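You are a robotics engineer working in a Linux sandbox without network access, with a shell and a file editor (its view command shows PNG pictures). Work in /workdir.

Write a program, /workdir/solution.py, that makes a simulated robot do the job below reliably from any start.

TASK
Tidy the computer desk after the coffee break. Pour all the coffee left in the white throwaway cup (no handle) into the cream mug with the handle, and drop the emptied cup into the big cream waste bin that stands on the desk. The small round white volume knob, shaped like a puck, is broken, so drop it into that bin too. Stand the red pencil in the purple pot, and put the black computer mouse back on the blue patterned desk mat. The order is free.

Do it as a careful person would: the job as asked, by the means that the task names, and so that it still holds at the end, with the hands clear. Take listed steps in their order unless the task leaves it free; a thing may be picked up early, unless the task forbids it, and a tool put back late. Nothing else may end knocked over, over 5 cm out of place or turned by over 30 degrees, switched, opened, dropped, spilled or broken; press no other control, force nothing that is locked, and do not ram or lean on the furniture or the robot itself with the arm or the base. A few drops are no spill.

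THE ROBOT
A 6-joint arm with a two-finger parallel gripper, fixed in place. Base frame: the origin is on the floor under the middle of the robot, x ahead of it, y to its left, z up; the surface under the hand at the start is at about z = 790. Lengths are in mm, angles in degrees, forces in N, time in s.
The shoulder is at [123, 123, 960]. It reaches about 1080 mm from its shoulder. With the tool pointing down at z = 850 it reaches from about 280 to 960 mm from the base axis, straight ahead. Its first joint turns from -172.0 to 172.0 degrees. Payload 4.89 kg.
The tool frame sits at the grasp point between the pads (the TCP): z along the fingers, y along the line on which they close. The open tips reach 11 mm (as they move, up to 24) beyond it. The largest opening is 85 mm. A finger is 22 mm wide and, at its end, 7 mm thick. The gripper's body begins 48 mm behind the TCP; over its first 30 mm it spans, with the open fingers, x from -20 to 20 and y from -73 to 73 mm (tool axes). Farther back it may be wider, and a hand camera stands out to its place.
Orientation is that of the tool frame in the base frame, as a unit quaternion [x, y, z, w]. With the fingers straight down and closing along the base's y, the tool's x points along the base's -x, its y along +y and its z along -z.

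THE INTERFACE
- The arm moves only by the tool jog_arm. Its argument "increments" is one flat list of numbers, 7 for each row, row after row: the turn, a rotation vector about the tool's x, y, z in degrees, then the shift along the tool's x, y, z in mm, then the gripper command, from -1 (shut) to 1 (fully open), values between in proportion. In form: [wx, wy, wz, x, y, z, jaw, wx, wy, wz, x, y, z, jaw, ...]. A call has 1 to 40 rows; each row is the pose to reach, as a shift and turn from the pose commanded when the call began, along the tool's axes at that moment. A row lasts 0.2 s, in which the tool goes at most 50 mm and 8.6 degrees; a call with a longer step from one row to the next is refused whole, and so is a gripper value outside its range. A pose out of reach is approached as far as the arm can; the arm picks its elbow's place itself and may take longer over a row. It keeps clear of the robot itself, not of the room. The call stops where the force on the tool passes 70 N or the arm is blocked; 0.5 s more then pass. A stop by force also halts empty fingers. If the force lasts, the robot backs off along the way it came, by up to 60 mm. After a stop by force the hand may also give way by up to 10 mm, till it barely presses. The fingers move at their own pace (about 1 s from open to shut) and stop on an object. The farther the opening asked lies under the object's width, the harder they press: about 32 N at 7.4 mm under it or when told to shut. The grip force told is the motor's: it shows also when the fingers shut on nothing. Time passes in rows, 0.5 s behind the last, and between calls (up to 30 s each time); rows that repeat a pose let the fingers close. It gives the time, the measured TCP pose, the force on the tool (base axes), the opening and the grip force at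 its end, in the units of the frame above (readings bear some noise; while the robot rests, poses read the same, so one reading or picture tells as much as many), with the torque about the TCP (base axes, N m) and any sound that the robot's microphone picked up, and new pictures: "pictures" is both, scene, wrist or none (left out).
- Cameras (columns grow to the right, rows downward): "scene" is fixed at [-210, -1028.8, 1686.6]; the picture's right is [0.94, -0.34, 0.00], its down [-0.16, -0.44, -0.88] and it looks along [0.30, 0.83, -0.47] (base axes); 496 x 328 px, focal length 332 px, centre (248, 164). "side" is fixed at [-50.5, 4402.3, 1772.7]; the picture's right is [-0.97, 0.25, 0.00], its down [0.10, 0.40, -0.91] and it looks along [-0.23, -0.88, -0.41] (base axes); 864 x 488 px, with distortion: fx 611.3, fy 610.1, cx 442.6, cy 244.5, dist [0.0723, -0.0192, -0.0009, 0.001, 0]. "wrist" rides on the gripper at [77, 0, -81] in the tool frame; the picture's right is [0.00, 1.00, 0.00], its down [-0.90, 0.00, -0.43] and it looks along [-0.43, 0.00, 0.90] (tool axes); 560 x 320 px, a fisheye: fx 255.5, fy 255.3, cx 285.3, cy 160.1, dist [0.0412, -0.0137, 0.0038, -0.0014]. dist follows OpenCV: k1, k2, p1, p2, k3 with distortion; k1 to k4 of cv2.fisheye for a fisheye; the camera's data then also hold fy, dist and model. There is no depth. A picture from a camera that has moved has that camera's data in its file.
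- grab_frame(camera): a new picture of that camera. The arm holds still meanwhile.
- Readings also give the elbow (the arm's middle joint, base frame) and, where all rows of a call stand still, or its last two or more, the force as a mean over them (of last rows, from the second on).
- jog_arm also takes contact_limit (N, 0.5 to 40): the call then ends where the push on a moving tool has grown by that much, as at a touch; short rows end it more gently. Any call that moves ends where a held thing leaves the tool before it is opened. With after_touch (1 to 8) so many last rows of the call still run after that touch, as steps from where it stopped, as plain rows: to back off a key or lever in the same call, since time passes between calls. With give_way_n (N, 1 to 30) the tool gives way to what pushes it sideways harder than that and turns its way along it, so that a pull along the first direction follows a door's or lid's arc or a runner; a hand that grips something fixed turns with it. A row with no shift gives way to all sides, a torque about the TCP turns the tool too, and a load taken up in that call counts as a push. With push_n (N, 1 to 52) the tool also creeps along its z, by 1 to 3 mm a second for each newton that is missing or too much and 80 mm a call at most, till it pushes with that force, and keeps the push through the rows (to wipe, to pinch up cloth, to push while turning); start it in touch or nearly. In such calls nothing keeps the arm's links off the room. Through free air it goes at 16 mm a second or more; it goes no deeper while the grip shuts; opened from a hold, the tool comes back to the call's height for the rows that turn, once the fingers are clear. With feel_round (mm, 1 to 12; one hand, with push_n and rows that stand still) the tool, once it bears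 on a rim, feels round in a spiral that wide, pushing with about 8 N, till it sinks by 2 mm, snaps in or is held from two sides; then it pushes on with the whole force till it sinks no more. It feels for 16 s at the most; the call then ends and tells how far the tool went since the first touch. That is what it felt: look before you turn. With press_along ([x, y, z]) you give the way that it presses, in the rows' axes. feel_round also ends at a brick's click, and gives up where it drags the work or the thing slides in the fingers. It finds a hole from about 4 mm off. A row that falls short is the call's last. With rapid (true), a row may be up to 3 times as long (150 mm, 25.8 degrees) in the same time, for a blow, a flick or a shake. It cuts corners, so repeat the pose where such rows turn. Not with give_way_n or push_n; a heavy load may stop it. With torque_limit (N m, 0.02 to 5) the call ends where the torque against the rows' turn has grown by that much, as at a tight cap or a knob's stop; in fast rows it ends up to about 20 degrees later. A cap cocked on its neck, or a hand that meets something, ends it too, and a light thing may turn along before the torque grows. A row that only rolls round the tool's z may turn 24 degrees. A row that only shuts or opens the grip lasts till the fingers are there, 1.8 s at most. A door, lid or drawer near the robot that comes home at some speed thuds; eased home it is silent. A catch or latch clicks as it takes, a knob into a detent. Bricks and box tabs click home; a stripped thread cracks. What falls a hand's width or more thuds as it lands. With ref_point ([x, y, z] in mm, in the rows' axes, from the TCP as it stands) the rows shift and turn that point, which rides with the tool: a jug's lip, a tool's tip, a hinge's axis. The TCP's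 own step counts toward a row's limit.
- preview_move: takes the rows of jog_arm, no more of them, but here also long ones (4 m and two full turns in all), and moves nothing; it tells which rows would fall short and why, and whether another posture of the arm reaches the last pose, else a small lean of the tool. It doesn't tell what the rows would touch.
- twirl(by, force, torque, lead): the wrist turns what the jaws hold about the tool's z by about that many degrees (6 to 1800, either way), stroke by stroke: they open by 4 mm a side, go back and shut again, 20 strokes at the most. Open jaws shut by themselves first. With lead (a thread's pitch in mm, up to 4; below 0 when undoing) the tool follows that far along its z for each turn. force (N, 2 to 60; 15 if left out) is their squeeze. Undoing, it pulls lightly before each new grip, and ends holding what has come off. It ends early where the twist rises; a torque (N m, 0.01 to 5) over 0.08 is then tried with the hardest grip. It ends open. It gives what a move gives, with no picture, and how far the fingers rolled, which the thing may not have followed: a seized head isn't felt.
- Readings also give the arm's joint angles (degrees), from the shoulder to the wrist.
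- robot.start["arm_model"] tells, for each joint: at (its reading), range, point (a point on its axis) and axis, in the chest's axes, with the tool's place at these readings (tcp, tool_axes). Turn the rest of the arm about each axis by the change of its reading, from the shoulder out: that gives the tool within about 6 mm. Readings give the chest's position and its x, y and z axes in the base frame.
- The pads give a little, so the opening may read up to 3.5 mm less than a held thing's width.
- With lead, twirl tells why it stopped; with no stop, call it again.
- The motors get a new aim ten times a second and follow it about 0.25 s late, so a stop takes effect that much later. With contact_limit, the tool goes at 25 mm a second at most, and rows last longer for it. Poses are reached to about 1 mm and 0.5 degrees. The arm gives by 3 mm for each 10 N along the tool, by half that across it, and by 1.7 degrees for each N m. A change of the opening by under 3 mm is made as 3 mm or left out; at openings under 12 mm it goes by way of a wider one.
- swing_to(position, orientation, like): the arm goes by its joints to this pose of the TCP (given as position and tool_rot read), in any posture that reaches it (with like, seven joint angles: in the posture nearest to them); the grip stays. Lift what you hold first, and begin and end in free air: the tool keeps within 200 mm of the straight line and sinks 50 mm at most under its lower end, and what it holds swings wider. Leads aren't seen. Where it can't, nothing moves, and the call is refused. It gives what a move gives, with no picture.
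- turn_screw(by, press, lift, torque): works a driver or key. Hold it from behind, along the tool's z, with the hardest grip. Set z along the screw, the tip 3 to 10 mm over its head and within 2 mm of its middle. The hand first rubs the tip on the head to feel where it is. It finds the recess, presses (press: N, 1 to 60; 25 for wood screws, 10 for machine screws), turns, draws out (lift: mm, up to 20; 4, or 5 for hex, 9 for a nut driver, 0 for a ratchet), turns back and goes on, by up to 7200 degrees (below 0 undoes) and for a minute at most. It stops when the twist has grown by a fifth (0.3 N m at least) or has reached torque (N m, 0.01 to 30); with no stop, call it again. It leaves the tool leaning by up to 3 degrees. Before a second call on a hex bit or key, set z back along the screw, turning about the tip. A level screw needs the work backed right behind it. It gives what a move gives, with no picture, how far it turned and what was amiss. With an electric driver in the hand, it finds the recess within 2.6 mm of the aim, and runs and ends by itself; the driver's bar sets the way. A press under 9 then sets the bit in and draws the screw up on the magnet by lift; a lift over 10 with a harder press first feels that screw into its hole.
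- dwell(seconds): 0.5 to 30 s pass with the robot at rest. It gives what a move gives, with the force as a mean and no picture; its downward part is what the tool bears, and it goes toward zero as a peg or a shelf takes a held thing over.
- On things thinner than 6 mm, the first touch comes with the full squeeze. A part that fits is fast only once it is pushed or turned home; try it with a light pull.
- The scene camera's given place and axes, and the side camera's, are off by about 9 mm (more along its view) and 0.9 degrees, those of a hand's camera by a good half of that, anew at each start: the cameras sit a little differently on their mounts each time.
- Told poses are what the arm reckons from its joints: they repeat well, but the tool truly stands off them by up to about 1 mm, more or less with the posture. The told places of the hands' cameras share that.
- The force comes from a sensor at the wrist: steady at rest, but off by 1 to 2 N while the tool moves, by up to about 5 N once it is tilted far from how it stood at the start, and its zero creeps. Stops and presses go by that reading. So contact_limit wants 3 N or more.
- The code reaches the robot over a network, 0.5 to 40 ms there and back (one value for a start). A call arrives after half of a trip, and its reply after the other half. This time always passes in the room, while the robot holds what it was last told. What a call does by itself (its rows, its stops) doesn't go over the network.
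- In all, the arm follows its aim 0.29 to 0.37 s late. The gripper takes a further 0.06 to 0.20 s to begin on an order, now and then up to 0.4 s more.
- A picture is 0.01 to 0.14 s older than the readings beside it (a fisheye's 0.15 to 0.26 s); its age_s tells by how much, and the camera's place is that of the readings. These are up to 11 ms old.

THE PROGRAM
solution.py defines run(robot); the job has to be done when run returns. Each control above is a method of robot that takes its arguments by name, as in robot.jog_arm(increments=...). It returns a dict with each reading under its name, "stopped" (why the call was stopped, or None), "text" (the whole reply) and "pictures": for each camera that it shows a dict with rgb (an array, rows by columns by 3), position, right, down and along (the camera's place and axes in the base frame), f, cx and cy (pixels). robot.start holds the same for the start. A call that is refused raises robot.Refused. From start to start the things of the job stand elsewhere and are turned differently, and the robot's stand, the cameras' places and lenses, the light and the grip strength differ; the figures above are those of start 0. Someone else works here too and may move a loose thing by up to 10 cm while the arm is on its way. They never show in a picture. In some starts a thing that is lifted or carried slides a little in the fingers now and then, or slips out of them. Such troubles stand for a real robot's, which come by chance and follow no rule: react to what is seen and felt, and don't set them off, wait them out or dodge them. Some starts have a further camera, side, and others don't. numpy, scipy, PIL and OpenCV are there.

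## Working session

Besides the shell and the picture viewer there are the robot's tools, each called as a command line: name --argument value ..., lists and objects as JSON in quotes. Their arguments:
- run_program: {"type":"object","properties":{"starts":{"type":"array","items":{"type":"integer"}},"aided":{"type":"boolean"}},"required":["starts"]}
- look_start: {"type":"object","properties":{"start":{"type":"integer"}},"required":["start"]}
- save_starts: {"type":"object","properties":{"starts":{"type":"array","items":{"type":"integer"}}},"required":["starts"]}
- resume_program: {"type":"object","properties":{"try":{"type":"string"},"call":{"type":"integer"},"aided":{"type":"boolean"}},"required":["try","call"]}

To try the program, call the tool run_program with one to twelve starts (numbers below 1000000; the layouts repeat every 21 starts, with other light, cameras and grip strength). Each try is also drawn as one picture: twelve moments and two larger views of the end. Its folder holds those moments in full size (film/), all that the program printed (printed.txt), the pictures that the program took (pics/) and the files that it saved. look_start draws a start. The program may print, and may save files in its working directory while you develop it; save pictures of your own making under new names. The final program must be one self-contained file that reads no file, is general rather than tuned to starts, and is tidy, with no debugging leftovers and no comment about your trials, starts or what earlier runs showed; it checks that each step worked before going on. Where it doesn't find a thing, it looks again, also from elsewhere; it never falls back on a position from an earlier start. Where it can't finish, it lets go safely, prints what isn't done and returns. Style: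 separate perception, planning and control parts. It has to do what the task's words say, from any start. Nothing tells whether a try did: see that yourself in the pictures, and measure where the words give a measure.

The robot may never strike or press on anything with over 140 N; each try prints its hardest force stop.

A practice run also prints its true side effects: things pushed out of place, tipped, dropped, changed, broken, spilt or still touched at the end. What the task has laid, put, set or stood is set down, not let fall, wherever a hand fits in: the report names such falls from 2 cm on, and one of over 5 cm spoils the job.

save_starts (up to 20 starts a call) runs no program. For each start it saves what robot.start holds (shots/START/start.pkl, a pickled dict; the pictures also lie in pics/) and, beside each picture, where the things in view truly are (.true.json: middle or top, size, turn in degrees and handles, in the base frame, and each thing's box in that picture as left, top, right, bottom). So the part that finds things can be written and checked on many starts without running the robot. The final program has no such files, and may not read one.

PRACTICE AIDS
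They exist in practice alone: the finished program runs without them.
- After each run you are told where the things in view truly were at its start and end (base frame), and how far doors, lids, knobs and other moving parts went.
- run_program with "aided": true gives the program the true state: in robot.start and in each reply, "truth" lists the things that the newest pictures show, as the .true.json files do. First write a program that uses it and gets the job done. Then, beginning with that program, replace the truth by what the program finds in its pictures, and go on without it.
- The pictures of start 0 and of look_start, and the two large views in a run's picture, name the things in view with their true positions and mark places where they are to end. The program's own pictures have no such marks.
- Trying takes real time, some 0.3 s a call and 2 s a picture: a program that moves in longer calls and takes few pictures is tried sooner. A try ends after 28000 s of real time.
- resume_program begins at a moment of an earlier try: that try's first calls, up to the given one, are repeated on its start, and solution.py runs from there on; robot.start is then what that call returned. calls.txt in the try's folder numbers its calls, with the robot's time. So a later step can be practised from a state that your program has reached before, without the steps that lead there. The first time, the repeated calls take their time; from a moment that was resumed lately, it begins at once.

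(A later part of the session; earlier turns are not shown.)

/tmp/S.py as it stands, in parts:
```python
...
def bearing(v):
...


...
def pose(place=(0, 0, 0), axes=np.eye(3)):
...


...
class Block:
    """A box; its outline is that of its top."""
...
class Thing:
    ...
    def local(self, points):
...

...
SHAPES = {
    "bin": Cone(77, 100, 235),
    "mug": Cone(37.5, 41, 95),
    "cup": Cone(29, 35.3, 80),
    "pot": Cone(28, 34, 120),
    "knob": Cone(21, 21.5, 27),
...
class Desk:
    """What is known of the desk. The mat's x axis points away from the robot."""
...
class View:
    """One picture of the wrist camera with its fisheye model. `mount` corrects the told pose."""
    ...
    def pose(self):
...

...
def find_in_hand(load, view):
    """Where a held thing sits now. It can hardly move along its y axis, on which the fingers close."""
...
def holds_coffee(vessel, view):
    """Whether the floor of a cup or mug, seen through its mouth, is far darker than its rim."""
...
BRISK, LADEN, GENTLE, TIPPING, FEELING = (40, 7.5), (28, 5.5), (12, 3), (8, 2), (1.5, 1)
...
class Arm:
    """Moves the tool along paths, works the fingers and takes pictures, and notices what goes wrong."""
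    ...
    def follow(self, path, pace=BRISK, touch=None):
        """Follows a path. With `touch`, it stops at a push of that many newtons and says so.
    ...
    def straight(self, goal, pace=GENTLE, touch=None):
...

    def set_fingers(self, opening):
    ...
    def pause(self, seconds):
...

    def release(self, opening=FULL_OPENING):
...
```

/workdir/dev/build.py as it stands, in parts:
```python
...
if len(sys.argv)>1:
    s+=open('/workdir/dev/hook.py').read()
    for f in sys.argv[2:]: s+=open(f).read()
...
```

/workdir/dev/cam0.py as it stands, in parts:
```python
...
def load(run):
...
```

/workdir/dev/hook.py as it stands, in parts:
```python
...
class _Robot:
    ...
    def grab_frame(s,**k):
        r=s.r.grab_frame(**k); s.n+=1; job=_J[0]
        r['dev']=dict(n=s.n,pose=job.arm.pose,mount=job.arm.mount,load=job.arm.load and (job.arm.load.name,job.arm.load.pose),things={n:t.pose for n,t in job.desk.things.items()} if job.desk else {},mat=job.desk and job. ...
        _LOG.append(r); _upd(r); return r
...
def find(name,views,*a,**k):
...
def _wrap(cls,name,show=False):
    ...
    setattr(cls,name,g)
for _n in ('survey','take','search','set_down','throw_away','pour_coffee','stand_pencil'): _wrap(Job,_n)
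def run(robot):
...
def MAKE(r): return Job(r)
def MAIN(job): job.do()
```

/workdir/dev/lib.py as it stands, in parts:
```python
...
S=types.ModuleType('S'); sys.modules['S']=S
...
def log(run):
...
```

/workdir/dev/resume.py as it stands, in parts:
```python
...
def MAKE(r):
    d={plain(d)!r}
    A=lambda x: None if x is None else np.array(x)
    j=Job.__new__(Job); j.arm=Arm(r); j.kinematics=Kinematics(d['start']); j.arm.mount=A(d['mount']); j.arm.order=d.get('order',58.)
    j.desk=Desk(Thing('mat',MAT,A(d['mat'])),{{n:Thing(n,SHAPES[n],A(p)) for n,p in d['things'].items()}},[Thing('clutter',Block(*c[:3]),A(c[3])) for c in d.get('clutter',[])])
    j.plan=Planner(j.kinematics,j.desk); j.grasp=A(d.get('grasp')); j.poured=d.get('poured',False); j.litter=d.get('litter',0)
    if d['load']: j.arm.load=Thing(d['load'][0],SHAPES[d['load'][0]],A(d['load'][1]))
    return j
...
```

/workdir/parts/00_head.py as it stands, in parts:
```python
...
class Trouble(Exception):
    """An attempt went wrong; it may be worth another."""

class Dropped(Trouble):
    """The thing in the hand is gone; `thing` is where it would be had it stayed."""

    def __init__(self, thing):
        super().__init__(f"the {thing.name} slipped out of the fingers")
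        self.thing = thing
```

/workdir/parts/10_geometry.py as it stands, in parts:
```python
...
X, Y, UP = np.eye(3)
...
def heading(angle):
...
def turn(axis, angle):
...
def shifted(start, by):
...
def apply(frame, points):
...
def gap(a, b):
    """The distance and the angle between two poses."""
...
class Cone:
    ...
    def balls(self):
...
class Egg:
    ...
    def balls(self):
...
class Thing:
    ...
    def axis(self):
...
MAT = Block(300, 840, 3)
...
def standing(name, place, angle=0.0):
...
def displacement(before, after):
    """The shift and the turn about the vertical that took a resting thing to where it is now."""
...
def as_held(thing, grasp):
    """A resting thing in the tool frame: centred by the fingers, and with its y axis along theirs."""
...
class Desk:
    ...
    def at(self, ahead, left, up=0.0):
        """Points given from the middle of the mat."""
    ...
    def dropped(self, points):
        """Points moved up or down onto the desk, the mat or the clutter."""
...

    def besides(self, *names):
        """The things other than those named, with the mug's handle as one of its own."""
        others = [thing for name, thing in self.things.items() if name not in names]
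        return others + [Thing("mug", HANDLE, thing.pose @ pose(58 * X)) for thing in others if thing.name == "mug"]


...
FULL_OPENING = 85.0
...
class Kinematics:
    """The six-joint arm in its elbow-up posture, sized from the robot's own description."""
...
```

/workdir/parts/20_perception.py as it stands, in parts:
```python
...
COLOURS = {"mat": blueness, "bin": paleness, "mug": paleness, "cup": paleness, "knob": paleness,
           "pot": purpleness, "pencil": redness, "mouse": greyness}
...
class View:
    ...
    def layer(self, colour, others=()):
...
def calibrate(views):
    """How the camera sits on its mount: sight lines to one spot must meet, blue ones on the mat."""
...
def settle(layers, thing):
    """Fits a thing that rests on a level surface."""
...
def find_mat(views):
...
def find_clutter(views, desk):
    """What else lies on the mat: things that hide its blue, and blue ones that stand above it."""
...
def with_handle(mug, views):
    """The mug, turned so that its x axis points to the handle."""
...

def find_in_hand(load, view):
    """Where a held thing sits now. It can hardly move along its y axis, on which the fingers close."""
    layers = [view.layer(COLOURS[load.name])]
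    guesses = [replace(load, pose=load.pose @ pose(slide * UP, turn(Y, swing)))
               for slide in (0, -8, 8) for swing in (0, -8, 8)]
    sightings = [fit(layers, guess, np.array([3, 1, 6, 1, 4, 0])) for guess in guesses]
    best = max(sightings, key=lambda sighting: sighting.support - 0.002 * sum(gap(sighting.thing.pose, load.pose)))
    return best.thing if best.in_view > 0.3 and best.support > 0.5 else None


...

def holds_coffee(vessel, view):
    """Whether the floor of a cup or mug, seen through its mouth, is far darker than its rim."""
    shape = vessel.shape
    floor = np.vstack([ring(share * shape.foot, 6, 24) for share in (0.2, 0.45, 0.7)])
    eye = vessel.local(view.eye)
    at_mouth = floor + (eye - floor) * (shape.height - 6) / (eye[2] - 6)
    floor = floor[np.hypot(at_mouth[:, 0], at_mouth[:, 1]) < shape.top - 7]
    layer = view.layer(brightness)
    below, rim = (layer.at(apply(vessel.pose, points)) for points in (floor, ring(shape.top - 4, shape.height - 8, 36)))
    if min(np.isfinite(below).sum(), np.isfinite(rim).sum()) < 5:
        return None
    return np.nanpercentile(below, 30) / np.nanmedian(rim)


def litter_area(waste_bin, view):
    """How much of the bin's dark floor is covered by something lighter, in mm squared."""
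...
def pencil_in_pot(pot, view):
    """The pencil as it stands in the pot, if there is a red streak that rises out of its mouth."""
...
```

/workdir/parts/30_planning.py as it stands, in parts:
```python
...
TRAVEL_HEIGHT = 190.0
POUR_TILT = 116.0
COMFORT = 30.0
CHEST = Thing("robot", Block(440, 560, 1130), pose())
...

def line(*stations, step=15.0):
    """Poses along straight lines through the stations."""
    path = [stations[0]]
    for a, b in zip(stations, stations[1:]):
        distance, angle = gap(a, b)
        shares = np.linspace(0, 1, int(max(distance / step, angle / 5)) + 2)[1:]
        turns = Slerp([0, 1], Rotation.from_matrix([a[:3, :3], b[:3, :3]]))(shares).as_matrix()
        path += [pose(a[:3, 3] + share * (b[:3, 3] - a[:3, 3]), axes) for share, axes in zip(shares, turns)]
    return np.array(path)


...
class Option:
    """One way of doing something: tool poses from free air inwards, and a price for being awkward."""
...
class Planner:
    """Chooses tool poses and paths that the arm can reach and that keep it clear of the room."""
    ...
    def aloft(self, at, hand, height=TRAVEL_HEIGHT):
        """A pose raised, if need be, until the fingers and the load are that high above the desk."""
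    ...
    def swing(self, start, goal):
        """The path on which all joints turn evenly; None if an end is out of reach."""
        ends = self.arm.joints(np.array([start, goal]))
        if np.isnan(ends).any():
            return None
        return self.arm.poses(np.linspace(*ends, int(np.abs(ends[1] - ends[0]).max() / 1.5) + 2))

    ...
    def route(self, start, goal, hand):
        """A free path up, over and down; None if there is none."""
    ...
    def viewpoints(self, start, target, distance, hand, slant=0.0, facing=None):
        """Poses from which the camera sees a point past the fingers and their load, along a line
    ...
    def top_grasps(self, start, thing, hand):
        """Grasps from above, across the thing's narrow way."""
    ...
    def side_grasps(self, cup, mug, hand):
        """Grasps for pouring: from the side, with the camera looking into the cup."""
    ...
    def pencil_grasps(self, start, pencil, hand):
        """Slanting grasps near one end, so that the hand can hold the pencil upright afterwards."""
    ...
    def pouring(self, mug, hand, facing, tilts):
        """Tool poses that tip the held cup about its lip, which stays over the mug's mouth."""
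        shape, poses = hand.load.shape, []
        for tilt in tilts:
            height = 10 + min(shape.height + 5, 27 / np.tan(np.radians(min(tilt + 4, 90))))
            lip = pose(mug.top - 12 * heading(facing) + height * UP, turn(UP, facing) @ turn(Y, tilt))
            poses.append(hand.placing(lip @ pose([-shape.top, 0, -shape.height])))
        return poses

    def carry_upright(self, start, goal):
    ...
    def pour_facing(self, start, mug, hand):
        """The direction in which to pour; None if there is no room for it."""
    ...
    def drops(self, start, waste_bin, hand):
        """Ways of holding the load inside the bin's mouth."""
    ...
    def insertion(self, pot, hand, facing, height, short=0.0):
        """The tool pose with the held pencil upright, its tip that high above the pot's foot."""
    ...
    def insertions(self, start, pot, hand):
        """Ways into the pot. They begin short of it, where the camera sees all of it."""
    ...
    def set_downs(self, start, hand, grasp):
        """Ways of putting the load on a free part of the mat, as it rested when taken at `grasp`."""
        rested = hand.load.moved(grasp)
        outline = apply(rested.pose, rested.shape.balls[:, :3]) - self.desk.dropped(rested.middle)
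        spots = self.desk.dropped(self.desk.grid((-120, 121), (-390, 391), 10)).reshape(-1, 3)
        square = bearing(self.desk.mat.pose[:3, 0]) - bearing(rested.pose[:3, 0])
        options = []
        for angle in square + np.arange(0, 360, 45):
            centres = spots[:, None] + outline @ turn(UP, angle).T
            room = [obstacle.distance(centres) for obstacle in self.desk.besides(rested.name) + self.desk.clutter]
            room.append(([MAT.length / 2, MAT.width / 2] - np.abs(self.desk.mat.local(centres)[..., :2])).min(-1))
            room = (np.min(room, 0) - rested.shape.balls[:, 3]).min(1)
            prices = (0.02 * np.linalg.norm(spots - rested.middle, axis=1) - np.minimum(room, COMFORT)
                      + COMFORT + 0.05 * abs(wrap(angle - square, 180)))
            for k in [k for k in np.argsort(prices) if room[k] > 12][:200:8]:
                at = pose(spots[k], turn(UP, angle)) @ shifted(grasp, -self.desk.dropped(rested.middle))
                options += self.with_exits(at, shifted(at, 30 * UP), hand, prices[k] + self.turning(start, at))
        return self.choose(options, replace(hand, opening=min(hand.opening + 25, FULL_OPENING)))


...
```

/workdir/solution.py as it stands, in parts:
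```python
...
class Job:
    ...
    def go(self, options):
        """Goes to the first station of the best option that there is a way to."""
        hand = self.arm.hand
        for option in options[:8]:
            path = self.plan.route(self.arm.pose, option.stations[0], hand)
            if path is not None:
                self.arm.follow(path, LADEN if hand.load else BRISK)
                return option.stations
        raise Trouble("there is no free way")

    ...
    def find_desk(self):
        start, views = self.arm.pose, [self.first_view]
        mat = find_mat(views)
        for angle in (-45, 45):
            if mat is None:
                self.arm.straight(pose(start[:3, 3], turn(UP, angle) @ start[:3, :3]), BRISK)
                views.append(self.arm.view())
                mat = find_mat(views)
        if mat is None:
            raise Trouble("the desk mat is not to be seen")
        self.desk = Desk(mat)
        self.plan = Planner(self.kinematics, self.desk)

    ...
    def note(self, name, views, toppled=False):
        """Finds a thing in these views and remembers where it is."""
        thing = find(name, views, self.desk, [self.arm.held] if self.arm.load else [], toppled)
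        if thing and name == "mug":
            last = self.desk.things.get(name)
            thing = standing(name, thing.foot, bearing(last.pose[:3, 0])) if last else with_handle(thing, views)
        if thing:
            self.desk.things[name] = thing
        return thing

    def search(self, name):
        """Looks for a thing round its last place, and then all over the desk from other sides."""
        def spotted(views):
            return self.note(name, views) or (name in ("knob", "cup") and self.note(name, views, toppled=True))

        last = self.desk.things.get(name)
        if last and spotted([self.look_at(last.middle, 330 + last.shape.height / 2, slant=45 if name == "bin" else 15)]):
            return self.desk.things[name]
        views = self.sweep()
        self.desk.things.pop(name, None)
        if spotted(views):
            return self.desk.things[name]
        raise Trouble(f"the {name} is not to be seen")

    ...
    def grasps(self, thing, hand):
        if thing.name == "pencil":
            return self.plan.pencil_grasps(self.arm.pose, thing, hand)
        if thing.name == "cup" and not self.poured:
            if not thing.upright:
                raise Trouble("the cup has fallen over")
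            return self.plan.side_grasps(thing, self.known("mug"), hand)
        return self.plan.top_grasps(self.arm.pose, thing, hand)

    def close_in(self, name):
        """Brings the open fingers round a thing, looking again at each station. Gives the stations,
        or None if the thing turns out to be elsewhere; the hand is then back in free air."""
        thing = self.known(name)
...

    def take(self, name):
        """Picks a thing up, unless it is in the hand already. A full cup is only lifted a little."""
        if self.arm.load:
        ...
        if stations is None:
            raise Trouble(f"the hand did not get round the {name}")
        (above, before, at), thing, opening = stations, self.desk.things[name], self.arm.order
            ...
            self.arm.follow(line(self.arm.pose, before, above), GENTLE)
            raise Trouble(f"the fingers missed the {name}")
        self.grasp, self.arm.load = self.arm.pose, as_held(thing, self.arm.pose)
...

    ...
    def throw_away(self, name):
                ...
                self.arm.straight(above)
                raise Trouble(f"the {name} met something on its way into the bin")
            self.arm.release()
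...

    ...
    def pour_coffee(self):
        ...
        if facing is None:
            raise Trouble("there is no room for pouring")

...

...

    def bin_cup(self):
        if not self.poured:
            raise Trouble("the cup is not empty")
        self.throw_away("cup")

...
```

View /workdir/view/a.png

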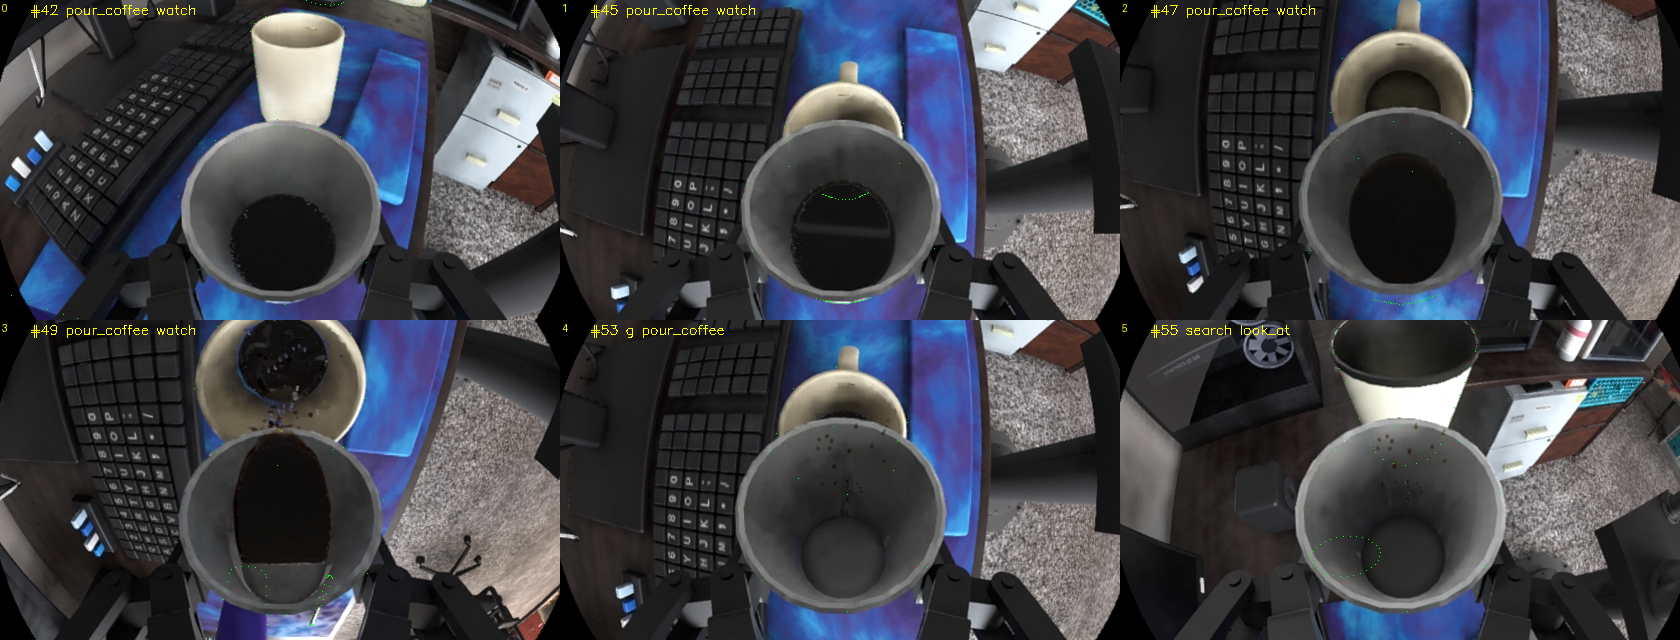

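```bash
cd /workdir/dev; cat > t6.py <<'E'
from lib import *
def state(L,i):
    w=[l['width'] for l in L[:i+1] if 'width' in l][-1]
    l=L[i]; d=l['dev']; v=S.View(l['pictures']['wrist'],w); v.mount=d['mount']
    desk=S.Desk(S.Thing('mat',S.MAT,d['mat']),{n:S.Thing(n,S.SHAPES[n],p) for n,p in d['things'].items()},[S.Thing('clutter',S.Block(*c[:3]),c[3]) for c in d.get('clutter',[])])
    held=d['load'] and S.Thing(d['load'][0],S.SHAPES[d['load'][0]],d['pose']@d['load'][1])
    return v,desk,held,d
if __name__=='__main__':
  for run,idx in (('013',[42,45,47,53,55]),('014',[5,7])):
    L=log(run)
    for i in idx:
        v,desk,held,d=state(L,i); h=S.find_in_hand(held,v) or held
        print(run,i,S.holds_coffee(h,v))
  L=log('013'); 
  print([k for k in L[-1].keys()], L[-1].get('dev',{}).keys())
  i=[i for i,l in enumerate(L) if 'dev' in l][-1]
  v,desk,held,d=state(L,i)
  for c in desk.clutter: print(c.shape,desk.mat.local(c.foot).round(),round(S.bearing(c.pose[:3,0])))
E
python3 t6.py; cat t5.py
```

```text
013 42 0.1401683
013 45 0.22031641
013 47 0.20056476
013 53 0.6360049
013 55 0.3721018
014 5 0.6353825
014 7 0.6616577
['stopped', 'text', 'taken', 'truth', 'pictures', 'dev'] dict_keys(['n', 'pose', 'mount', 'load', 'things', 'mat', 'caller'])
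# offline planning of the whole job on true layouts
from lib import *
def layout(k):
    s=pickle.load(open(f'/workdir/shots/{k}/start.pkl','rb')); T={}
    for j in (k,k+21):
      for c in ('wrist','scene','side'):
        try: T={**truth(json.load(open(f'/workdir/shots/{j}/pics/000_{c}.true.json'))['things']),**T}
        except FileNotFoundError: pass
    D=S.Desk(S.Thing('mat',S.MAT,S.pose([*T['mat']['c'][:2],790],S.turn(S.UP,S.wrap(T['mat']['yaw'],90)))))
    for n in S.SHAPES:
        if n not in T:
            if n=='bin':
                v=S.View(s['pictures']['wrist'],85); th=S.find('bin',[v],D)
                if th: D.things[n]=th
                else: D.things[n]=S.standing('bin',D.at(-20,-700)); print('   no bin')
            else: print('   missing',n)
            continue
        p=D.dropped(T[n]['c'])
        D.things[n]=S.lying(n,p,T[n]['yaw']) if n=='pencil' else S.standing(n,p,T[n]['yaw'])
    D.clutter=[S.Thing('clutter',S.Block(88,446,28),D.mat.pose@S.pose([104,-96,3])),S.Thing('clutter',S.Block(74,254,12),D.mat.pose@S.pose([-100,-180,3]))]
    return s,D
def desc(P,at,hand,touch=()):
    q=P.arm.joints(at[None])[0]; z=at[:3,2]; f=S.bearing(np.cross(S.UP,at[:3,1]))
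    return f"f{f%360:.0f} l{np.degrees(np.arcsin(z@S.heading(f))):.0f} b{np.degrees(np.arcsin(at[2,1])):.0f} c{P.clearance(at[None],hand,touch)[0]:.0f}"
def whole(s,D,quiet=False):
    P=S.Planner(S.Kinematics(s),D); cur=S.pose(s['position'],S.Rotation.from_quat(s['tool_rot']).as_matrix()); out=[]; t0=time.time()
    def go(tag,opts,hand,touch=(),show=True):
        nonlocal cur
        for i,o in enumerate(opts[:8]):
            p=P.route(cur,o.stations[0],hand)
            if p is not None:
                if show or i: out.append(f"{tag}{'*'*i} {desc(P,o.stations[-1],hand,touch)}")
                cur=o.stations[0]; return o.stations
        out.append(f'{tag} FAIL({len(opts)})'); raise StopIteration
    try:
        things=D.things; D.things={}
        for spot,f in S.SURVEY: go('look',P.viewpoints(cur,D.at(*spot),430,S.Hand(),facing=f),S.Hand(),show=False)
        D.things=things
        def take(n,fn):
            nonlocal cur
            th=D.things[n]; h=S.Hand(min(2*th.shape.girth+24,85)); st=go(n,fn(th,h),h,[n]); del D.things[n]; cur=S.shifted(st[-1],35*S.UP) if n=='cup' else st[0]
            return S.Hand(2*th.shape.girth,S.as_held(th,st[-1])),st[-1]
        def drop(n,h):
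            b=D.things['bin']; go('lookbin',P.viewpoints(cur,b.middle,447,h,slant=45),h,show=False); go('drop',P.drops(cur,b,h),h)
            go('lookin',P.viewpoints(cur,b.top,190,S.Hand()),S.Hand(),show=False)
        h,g=take('knob',lambda th,h:P.top_grasps(cur,th,h)); drop('knob',h)
        h,g=take('cup',lambda th,h:P.side_grasps(th,D.things['mug'],h)); f=P.pour_facing(cur,D.things['mug'],h); out.append(f'pour {f and round(f%360)}')
        if f is None: out.append('FAIL'); raise StopIteration
        cur=P.pouring(D.things['mug'],h,f,[30])[0]; drop('cup',h)
        h,g=take('pencil',lambda th,h:P.pencil_grasps(cur,th,h)); st=go('ins',P.insertions(cur,D.things['pot'],h),h); cur=st[-1]
        go('lookpot',P.viewpoints(cur,D.things['pot'].top,220,S.Hand(30),slant=35),S.Hand(30),show=False)
        h,g=take('mouse',lambda th,h:P.top_grasps(cur,th,h)); st=go('set',P.set_downs(cur,h,g),h); out.append(str(np.round(D.mat.local(h.load.moved(st[-1]).middle))))
    except StopIteration: pass
    return ' | '.join(out)+f' {time.time()-t0:.0f}s'
if __name__=='__main__':
  for k in map(int,sys.argv[1:]):
    s,D=layout(k); b=np.round(D.mat.local(D.things['bin'].foot))[:2]; print(k,b,whole(s,D),flush=True)
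```

```bash
cd /workdir; cp -r parts parts_v1; cat > parts/50_job.py <<'E'


# --------------------------------------------------------------------------------------------------
# The job
# --------------------------------------------------------------------------------------------------

ATTEMPTS = 5
SURVEY = [((0, 250), 180), ((0, 120), 270), ((0, -130), 180), ((0, -450), 90), ((0, -480), 180)]
CUP_SQUEEZE = 58.0


class Job:
    """The steps of the job, their checks, and what is known of the desk meanwhile."""

    def __init__(self, robot):
        self.arm = Arm(robot)
        self.kinematics = Kinematics(robot.start)
        self.first_view = self.arm.view(robot.start["pictures"])
        self.desk = self.plan = None
        self.sweeps = 0
        self.way_in = None
        self.full_shade = None
        self.cup_empty = False
        self.litter = 0.0

    # Looking

    def go(self, options):
        """Goes to the first station of the best option that there is a way to."""
        hand = self.arm.hand
        for option in options[:8]:
            path = self.plan.route(self.arm.pose, option.stations[0], hand)
            if path is not None:
                self.arm.follow(path, LADEN if hand.load else BRISK)
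                return option.stations
        raise Trouble("there is no free way")

    def look_at(self, target, distance, **how):
        self.go(self.plan.viewpoints(self.arm.pose, target, distance, self.arm.hand, **how))
        return self.arm.view()

    def sweep(self):
        """Pictures of the whole desk, from other sides than the last time."""
        aside = (0, 45, -45)[self.sweeps % 3]
        self.sweeps += 1
        return [self.look_at(self.desk.at(*spot), 430, facing=facing + aside) for spot, facing in SURVEY]

    def find_desk(self):
        start, views = self.arm.pose, [self.first_view]
        mat = find_mat(views)
        for angle in (-45, 45):
            if mat is None:
                self.arm.straight(pose(start[:3, 3], turn(UP, angle) @ start[:3, :3]), BRISK)
                views.append(self.arm.view())
                mat = find_mat(views)
        if mat is None:
            raise Trouble("the desk mat is not to be seen")
        self.desk = Desk(mat)
        self.plan = Planner(self.kinematics, self.desk)

    def survey(self):
        self.find_desk()
        views = [self.first_view, *self.sweep()]
        self.arm.mount = calibrate(views)
        for view in views:
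            view.mount = self.arm.mount
        self.desk.mat = find_mat(views) or self.desk.mat
        for name in SHAPES:
            self.note(name, views)
        self.desk.clutter = find_clutter(views, self.desk)

    @property
    def held(self):
        return [self.arm.held] if self.arm.load else []

    def note(self, name, views, toppled=False):
        """Finds a thing in these views and remembers where it is."""
        thing, last = find(name, views, self.desk, self.held, toppled), self.desk.things.get(name)
        if thing and name == "mug":
            stayed = last and np.linalg.norm(thing.foot - last.foot) < 10
            thing = standing(name, thing.foot, bearing(last.pose[:3, 0])) if stayed else with_handle(thing, views)
        if thing:
            self.desk.things[name] = thing
        return thing

    def others_moved(self, name, view):
        """Whether a view shows that things other than this one have moved; they are noted anew."""
        moved = False
        for last in list(self.desk.things.values()):
            if last.name != name and is_gone(last, view, self.desk, self.held):
                now = self.note(last.name, [view])
                moved |= bool(now and np.linalg.norm(now.middle - last.middle) > 15)
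        return moved

    def spot(self, name, views):
        return self.note(name, views) or (name in ("knob", "cup") and self.note(name, views, toppled=True))

    def search(self, name):
        """Looks for a thing round its last place, and then all over the desk."""
        last = self.desk.things.get(name)
        if last:
            view = self.look_at(last.middle, 330 + last.shape.height / 2, slant=45 if name == "bin" else 15)
            if self.spot(name, [view]):
                return self.desk.things[name]
        views = self.sweep()
        self.desk.things.pop(name, None)
        if self.spot(name, views):
            return self.desk.things[name]
        raise Trouble(f"the {name} is not to be seen")

    def known(self, name):
        return self.desk.things.get(name) or self.search(name)

    def watch(self):
        """Takes a picture and notes how the load sits in the fingers now."""
        view = self.arm.view()
        self.arm.load = (find_in_hand(self.arm.held, view) or self.arm.held).moved(np.linalg.inv(self.arm.pose))
        return view

    # Taking and leaving things

    def is_full(self, thing):
        return thing.name == "cup" and not self.cup_empty

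    def grasps(self, thing, hand):
        if thing.name == "pencil":
            return self.plan.pencil_grasps(self.arm.pose, thing, hand)
        if self.is_full(thing):
            return self.plan.side_grasps(thing, self.known("mug"), hand)
        return self.plan.top_grasps(self.arm.pose, thing, hand)

    def close_in(self, name):
        """Brings the open fingers round a thing, looking again at each station. Gives the stations,
        or None if things turn out to be elsewhere; the hand is then back in free air."""
        thing = self.known(name)
        if self.is_full(thing) and not thing.upright:
            self.cup_empty = True
            raise Hopeless("the cup has fallen over")
        self.arm.set_fingers(opening_for(thing))
        stations = self.go(self.grasps(thing, self.arm.hand))
        for reached, slack in enumerate((15, 12, 0.08 * self.arm.order + 1)):
            if reached == 1:
                bumped = self.arm.straight(stations[1], LADEN)
            else:
                bumped = reached == 2 and self.arm.straight(shifted(stations[2], 4 * UP), touch=8)
            view = self.arm.view()
            seen = self.note(name, [view])
            move = displacement(thing, seen or thing)
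            astray = gap(move @ stations[2], stations[2])[0] > slack or gap(move, pose())[1] > 12
            if bumped or astray or not seen or (reached < 2 and self.others_moved(name, view)):
                self.arm.follow(line(self.arm.pose, *stations[:reached][::-1]), LADEN)
                if not seen:
                    self.search(name)
                return None
            stations, thing = [move @ station for station in stations], seen
        return stations

    def take(self, name):
        """Picks a thing up, unless it is in the hand already. A full cup is only lifted a little."""
        if self.arm.load:
            return
        stations = next(filter(None, (self.close_in(name) for _ in range(5))), None)
        if stations is None:
            raise Trouble(f"the hand did not get round the {name}")
        (above, before, at), thing = stations, self.desk.things[name]
        if self.arm.straight(shifted(at, -4 * UP * (name == "pencil")), FEELING, touch=4):
            self.arm.straight(shifted(self.arm.pose, 0.6 * UP))
        self.arm.set_fingers(CUP_SQUEEZE if name == "cup" else 0.0)
        if not self.arm.gripping or abs(self.arm.hand.opening - 2 * thing.shape.girth) > 9:
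            self.arm.release(opening_for(thing))
            self.arm.follow(line(self.arm.pose, before, above), GENTLE)
            raise Trouble(f"the fingers missed the {name}")
        self.way_in, self.arm.load = [above, before, self.arm.pose], as_held(thing, self.arm.pose)
        del self.desk.things[name]
        self.arm.straight(shifted(self.arm.pose, 35 * UP))
        if not self.is_full(thing):
            self.arm.follow(line(self.arm.pose, shifted(at, 60 * UP), above), LADEN)

    def set_down(self, stations):
        """Lowers the load at the last station till it touches, lets go and leaves by the others."""
        (above, before, at), load = stations, self.arm.load
        self.arm.straight(shifted(at, 50 * UP), LADEN)
        if not self.arm.straight(shifted(at, -15 * UP), FEELING, touch=4):
            self.arm.straight(above, LADEN)
            raise Trouble(f"the {load.name} met nothing to rest on")
        self.desk.things[load.name] = load.moved(at)
        self.arm.release(opening_for(load))
        self.arm.follow(line(self.arm.pose, shifted(before, 10 * UP), above), LADEN)

    def put_back(self):
        """Returns the load to where it was taken; a full cup is carried level."""
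        if self.is_full(self.arm.load):
            lifted = self.plan.aloft(self.arm.pose, self.arm.hand)
            self.arm.follow(line(self.arm.pose, lifted, self.way_in[0]), GENTLE)
        else:
            self.go([Option(self.way_in)])
        self.set_down(self.way_in)

    # The steps and their checks

    def throw_away(self, name):
        if name == "cup" and not self.cup_empty:
            raise Hopeless("the cup is not empty")
        self.take(name)
        waste_bin = self.search("bin")
        above, inside = self.go(self.plan.drops(self.arm.pose, waste_bin, self.arm.hand))
        if self.arm.straight(inside, touch=8):
            self.arm.straight(above)
            raise Trouble(f"the {name} met something on its way into the bin")
        self.arm.release()
        self.arm.straight(above, LADEN)

    def in_bin(self, _):
        waste_bin, before = self.search("bin"), self.litter
        self.litter = litter_area(waste_bin, self.look_at(waste_bin.top, 190))
        return self.litter > before + 400

    def pour(self, name):
        """Tips the cup over the mug in one go, since a slow trickle would run down its wall."""
        def tip(first, last, pace):
            tilts = np.linspace(first, last, int(abs(last - first) / 3) + 1)
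            self.arm.follow(line(self.arm.pose, *self.plan.pouring(mug, self.arm.hand, facing, tilts)), pace)

        self.take(name)
        mug = self.note("mug", [self.watch()])
        if mug is None:
            self.put_back()
            self.search("mug")
            raise Trouble("the mug was not where it had been")
        facing = self.plan.pour_facing(self.arm.pose, mug, self.arm.hand)
        if facing is None:
            raise Trouble("there is no room for pouring")
        over_mug, = self.plan.pouring(mug, self.arm.hand, facing, [0])
        self.arm.follow(self.plan.carry_upright(self.arm.pose, over_mug), GENTLE)
        tip(0, READY_TILT, TIPPING)
        view = self.watch()
        seen = self.note("mug", [view])
        if seen is None or np.linalg.norm(seen.foot - mug.foot) > 12:
            self.arm.follow(line(self.arm.pose, shifted(self.arm.pose, 40 * UP), shifted(over_mug, 20 * UP)), GENTLE)
            raise Trouble("the mug is not under the cup")
        mug, self.full_shade = seen, self.full_shade or floor_shade(self.arm.held, view)
        tip(READY_TILT, READY_TILT + 3, TIPPING)
        try:
            tip(READY_TILT + 3, POUR_TILT, LADEN)
            self.arm.pause(2)
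        finally:
            if self.arm.load:
                tip(np.degrees(np.arccos(self.arm.held.axis[2])), READY_TILT, LADEN)
        shade = floor_shade(self.arm.held, self.watch())
        self.cup_empty = shade > min(1.5 * self.full_shade, 0.45)
        if not self.cup_empty:
            tip(READY_TILT, 0, GENTLE)

    def poured(self, _):
        return self.cup_empty

    def stand_in_pot(self, name):
        def tip_at(height):
            return self.plan.insertion(self.desk.things["pot"], self.arm.hand, facing, height)

        self.take(name)
        self.note("pot", [self.watch()])
        pot = self.known("pot")
        stations = self.go(self.plan.insertions(self.arm.pose, pot, self.arm.hand))
        facing = bearing((stations[0] @ self.arm.load.pose)[:3, 0])
        seen = self.note("pot", [self.watch()]) or self.search("pot")
        if np.linalg.norm(seen.foot - pot.foot) > 15 or gap(self.arm.pose, stations[0])[0] > 10:
            raise Trouble("the pot was not where it had been")
        self.arm.straight(tip_at(pot.shape.height + 25))
        self.note("pot", [self.watch()])
        self.arm.straight(tip_at(pot.shape.height + 15))
        if self.arm.straight(tip_at(30), touch=4) or not self.arm.straight(tip_at(-12), FEELING, touch=3.5):
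            self.arm.straight(tip_at(TRAVEL_HEIGHT))
            raise Trouble("the pencil did not come to stand on the floor of the pot")
        self.arm.release(24)
        self.arm.straight(shifted(self.arm.pose, 15 * UP - 70 * self.arm.pose[:3, 2]))

    def in_pot(self, name):
        for facing in (None, bearing(self.arm.pose[:3, 0]) + 90):
            view = self.look_at(self.known("pot").top, 240, slant=35, facing=facing)
            pencil = pencil_in_pot(self.note("pot", [view]) or self.known("pot"), view)
            if pencil:
                self.desk.things[name] = pencil
                return True
        return False

    def put_on_mat(self, name):
        self.take(name)
        for _ in range(3):
            stations = self.go(self.plan.set_downs(self.arm.pose, self.arm.hand, self.way_in[-1]))
            if not self.others_moved(name, self.arm.view()):
                break
        self.set_down(stations)

    def on_mat(self, name):
        return self.desk.mat_margin(self.note(name, [self.arm.view()]) or self.search(name)) > 0

    # Putting it together

    def after_slip(self, lost):
        """Looks for a thing under the place where it was lost. Tells whether it lies on the desk."""
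        self.arm.release(opening_for(lost))
        under = self.desk.dropped(lost.middle)
        return self.spot(lost.name, [self.look_at(under, 350, slant=10)])

    def attempt(self, name, step, worked):
        """Does a step and checks it, and starts it afresh a few times if it fails."""
        lost = None
        for _ in range(ATTEMPTS):
            try:
                slipped, lost = lost, None
                if slipped and not self.after_slip(slipped) and worked(name):
                    return True
                step(name)
                if worked(name):
                    return True
                print(f"The {name} is not as it should be yet.")
            except Trouble as trouble:
                print(f"Trouble: {trouble}.")
                lost = trouble.thing if isinstance(trouble, Dropped) else None
                if isinstance(trouble, Hopeless):
                    break
        return False

    def clear_hand(self):
        """Leaves the hand empty and high above the desk."""
        for _ in range(2):
            try:
                if self.arm.load:
                    self.put_back()
                self.arm.straight(self.plan.aloft(self.arm.pose, self.arm.hand), LADEN)
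                return
            except Trouble as trouble:
                print(f"Trouble: {trouble}.")

    def do(self):
        """Does the job, and gives the parts of it that are not done."""
        steps = {"drop the knob into the bin": ("knob", self.throw_away, self.in_bin),
                 "pour the coffee into the mug": ("cup", self.pour, self.poured),
                 "drop the cup into the bin": ("cup", self.throw_away, self.in_bin),
                 "stand the pencil in the pot": ("pencil", self.stand_in_pot, self.in_pot),
                 "put the mouse on the mat": ("mouse", self.put_on_mat, self.on_mat)}
        left = list(steps)
        if self.attempt("desk", lambda _: self.survey(), lambda _: self.known("bin")):
            for text, step in steps.items():
                if self.arm.load and self.arm.load.name != step[0]:
                    break
                if self.attempt(*step):
                    left.remove(text)
                else:
                    self.clear_hand()
            self.clear_hand()
        return left


def run(robot):
    left = Job(robot).do()
    print("Not done: " + "; ".join(left) + "." if left else "The desk is tidy.")
E
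python3 - <<'E'
import re
def sub(f,a,b):
    s=open(f).read(); assert s.count(a)==1,(f,a,s.count(a)); open(f,'w').write(s.replace(a,b))
sub('parts/00_head.py','''class Dropped(Trouble):''','''class Hopeless(Trouble):
    """Another attempt would not help."""


class Dropped(Trouble):''')
sub('parts/10_geometry.py','''    def besides(self, *names):''','''    def on_mat(self, points):
        """How far points lie inside the edge of the mat."""
        return ([MAT.length / 2, MAT.width / 2] - np.abs(self.mat.local(points)[..., :2])).min(-1)

    def mat_margin(self, thing):
        return (self.on_mat(apply(thing.pose, thing.shape.balls[:, :3])) - thing.shape.balls[:, 3]).min()

    def besides(self, *names):''')
sub('parts/30_planning.py','''            room.append(([MAT.length / 2, MAT.width / 2] - np.abs(self.desk.mat.local(centres)[..., :2])).min(-1))
''','''            room.append(self.desk.on_mat(centres))
''')
sub('parts/30_planning.py','POUR_TILT = 116.0\n','READY_TILT, POUR_TILT = 35.0, 118.0\n')
sub('parts/30_planning.py','''def line(*stations''','''def opening_for(thing):
    return min(2 * thing.shape.girth + 24, FULL_OPENING)


def line(*stations''')
sub('parts/30_planning.py','''        shape, poses = hand.load.shape, []
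        for tilt in tilts:
            height = 10 + min(shape.height + 5, 27 / np.tan(np.radians(min(tilt + 4, 90))))
            lip = pose(mug.top - 12 * heading(facing) + height * UP, turn(UP, facing) @ turn(Y, tilt))
''','''        shape, short, poses = hand.load.shape, 8, []
        for tilt in tilts:
            height = 10 + min(shape.height + 5, (mug.shape.top - short) / np.tan(np.radians(min(tilt + 4, 90))))
            lip = pose(mug.top - short * heading(facing) + height * UP, turn(UP, facing) @ turn(Y, tilt))
''')
sub('parts/30_planning.py','''replace(hand, opening=min(hand.opening + 25, FULL_OPENING)))''','''replace(hand, opening=opening_for(rested)))''')
sub('parts/20_perception.py','''def holds_coffee(vessel, view):
    """Whether the floor of a cup or mug, seen through its mouth, is far darker than its rim."""''','''def floor_shade(vessel, view):
    """How light the floor of a cup is against its rim, seen through its mouth; coffee is dark."""''')
sub('parts/20_perception.py','''        return None
    return np.nanpercentile(below, 30)''','''        raise Trouble(f"the floor of the {vessel.name} is not to be seen")
    return np.nanpercentile(below, 30)''')
sub('parts/20_perception.py','''def find_in_hand(''','''def is_gone(thing, view, desk, held=()):
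    """Whether the place of a thing is well in view, but does not show it."""
    sighting = settle([view.layer(COLOURS[thing.name], [*desk.besides(thing.name), *held])], thing)
    return sighting.in_view > 0.6 and sighting.support < 0.4


def find_in_hand(''')
sub('dev/hook.py',"grasp=job.grasp,poured=job.poured,","way_in=job.way_in,cup_empty=job.cup_empty,full_shade=job.full_shade,")
sub('dev/hook.py',"('survey','take','search','set_down','throw_away','pour_coffee','stand_pencil'): _wrap(Job,_n)","""('survey','take','search','set_down','put_back','after_slip','sweep'): _wrap(Job,_n)
def _show(name):
    f=globals()[name]
    def g(*a,**k):
        r=f(*a,**k); print(f"   {name} #{len(_LOG)-1} -> {r if not isinstance(r,Thing) else np.round(r.axis,2)}"); return r
    globals()[name]=g
for _n in ('floor_shade','litter_area','pencil_in_pot'): _show(_n)
_gone=is_gone
def is_gone(t,*a):
    r=_gone(t,*a)
    if r: print(f"   is_gone {t.name} #{len(_LOG)-1}")
    return r""")
sub('dev/hook.py',"def MAIN(job): job.do()","def MAIN(job): print('LEFT',job.do())")
sub('dev/resume.py',"j.grasp=A(d.get('grasp')); j.poured=d.get('poured',False);","j.way_in=d.get('way_in') and [A(x) for x in d['way_in']]; j.cup_empty=d.get('cup_empty',False); j.full_shade=d.get('full_shade'); j.sweeps=1;")
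E
python3 dev/build.py dev
```

```text
1654 lines
```

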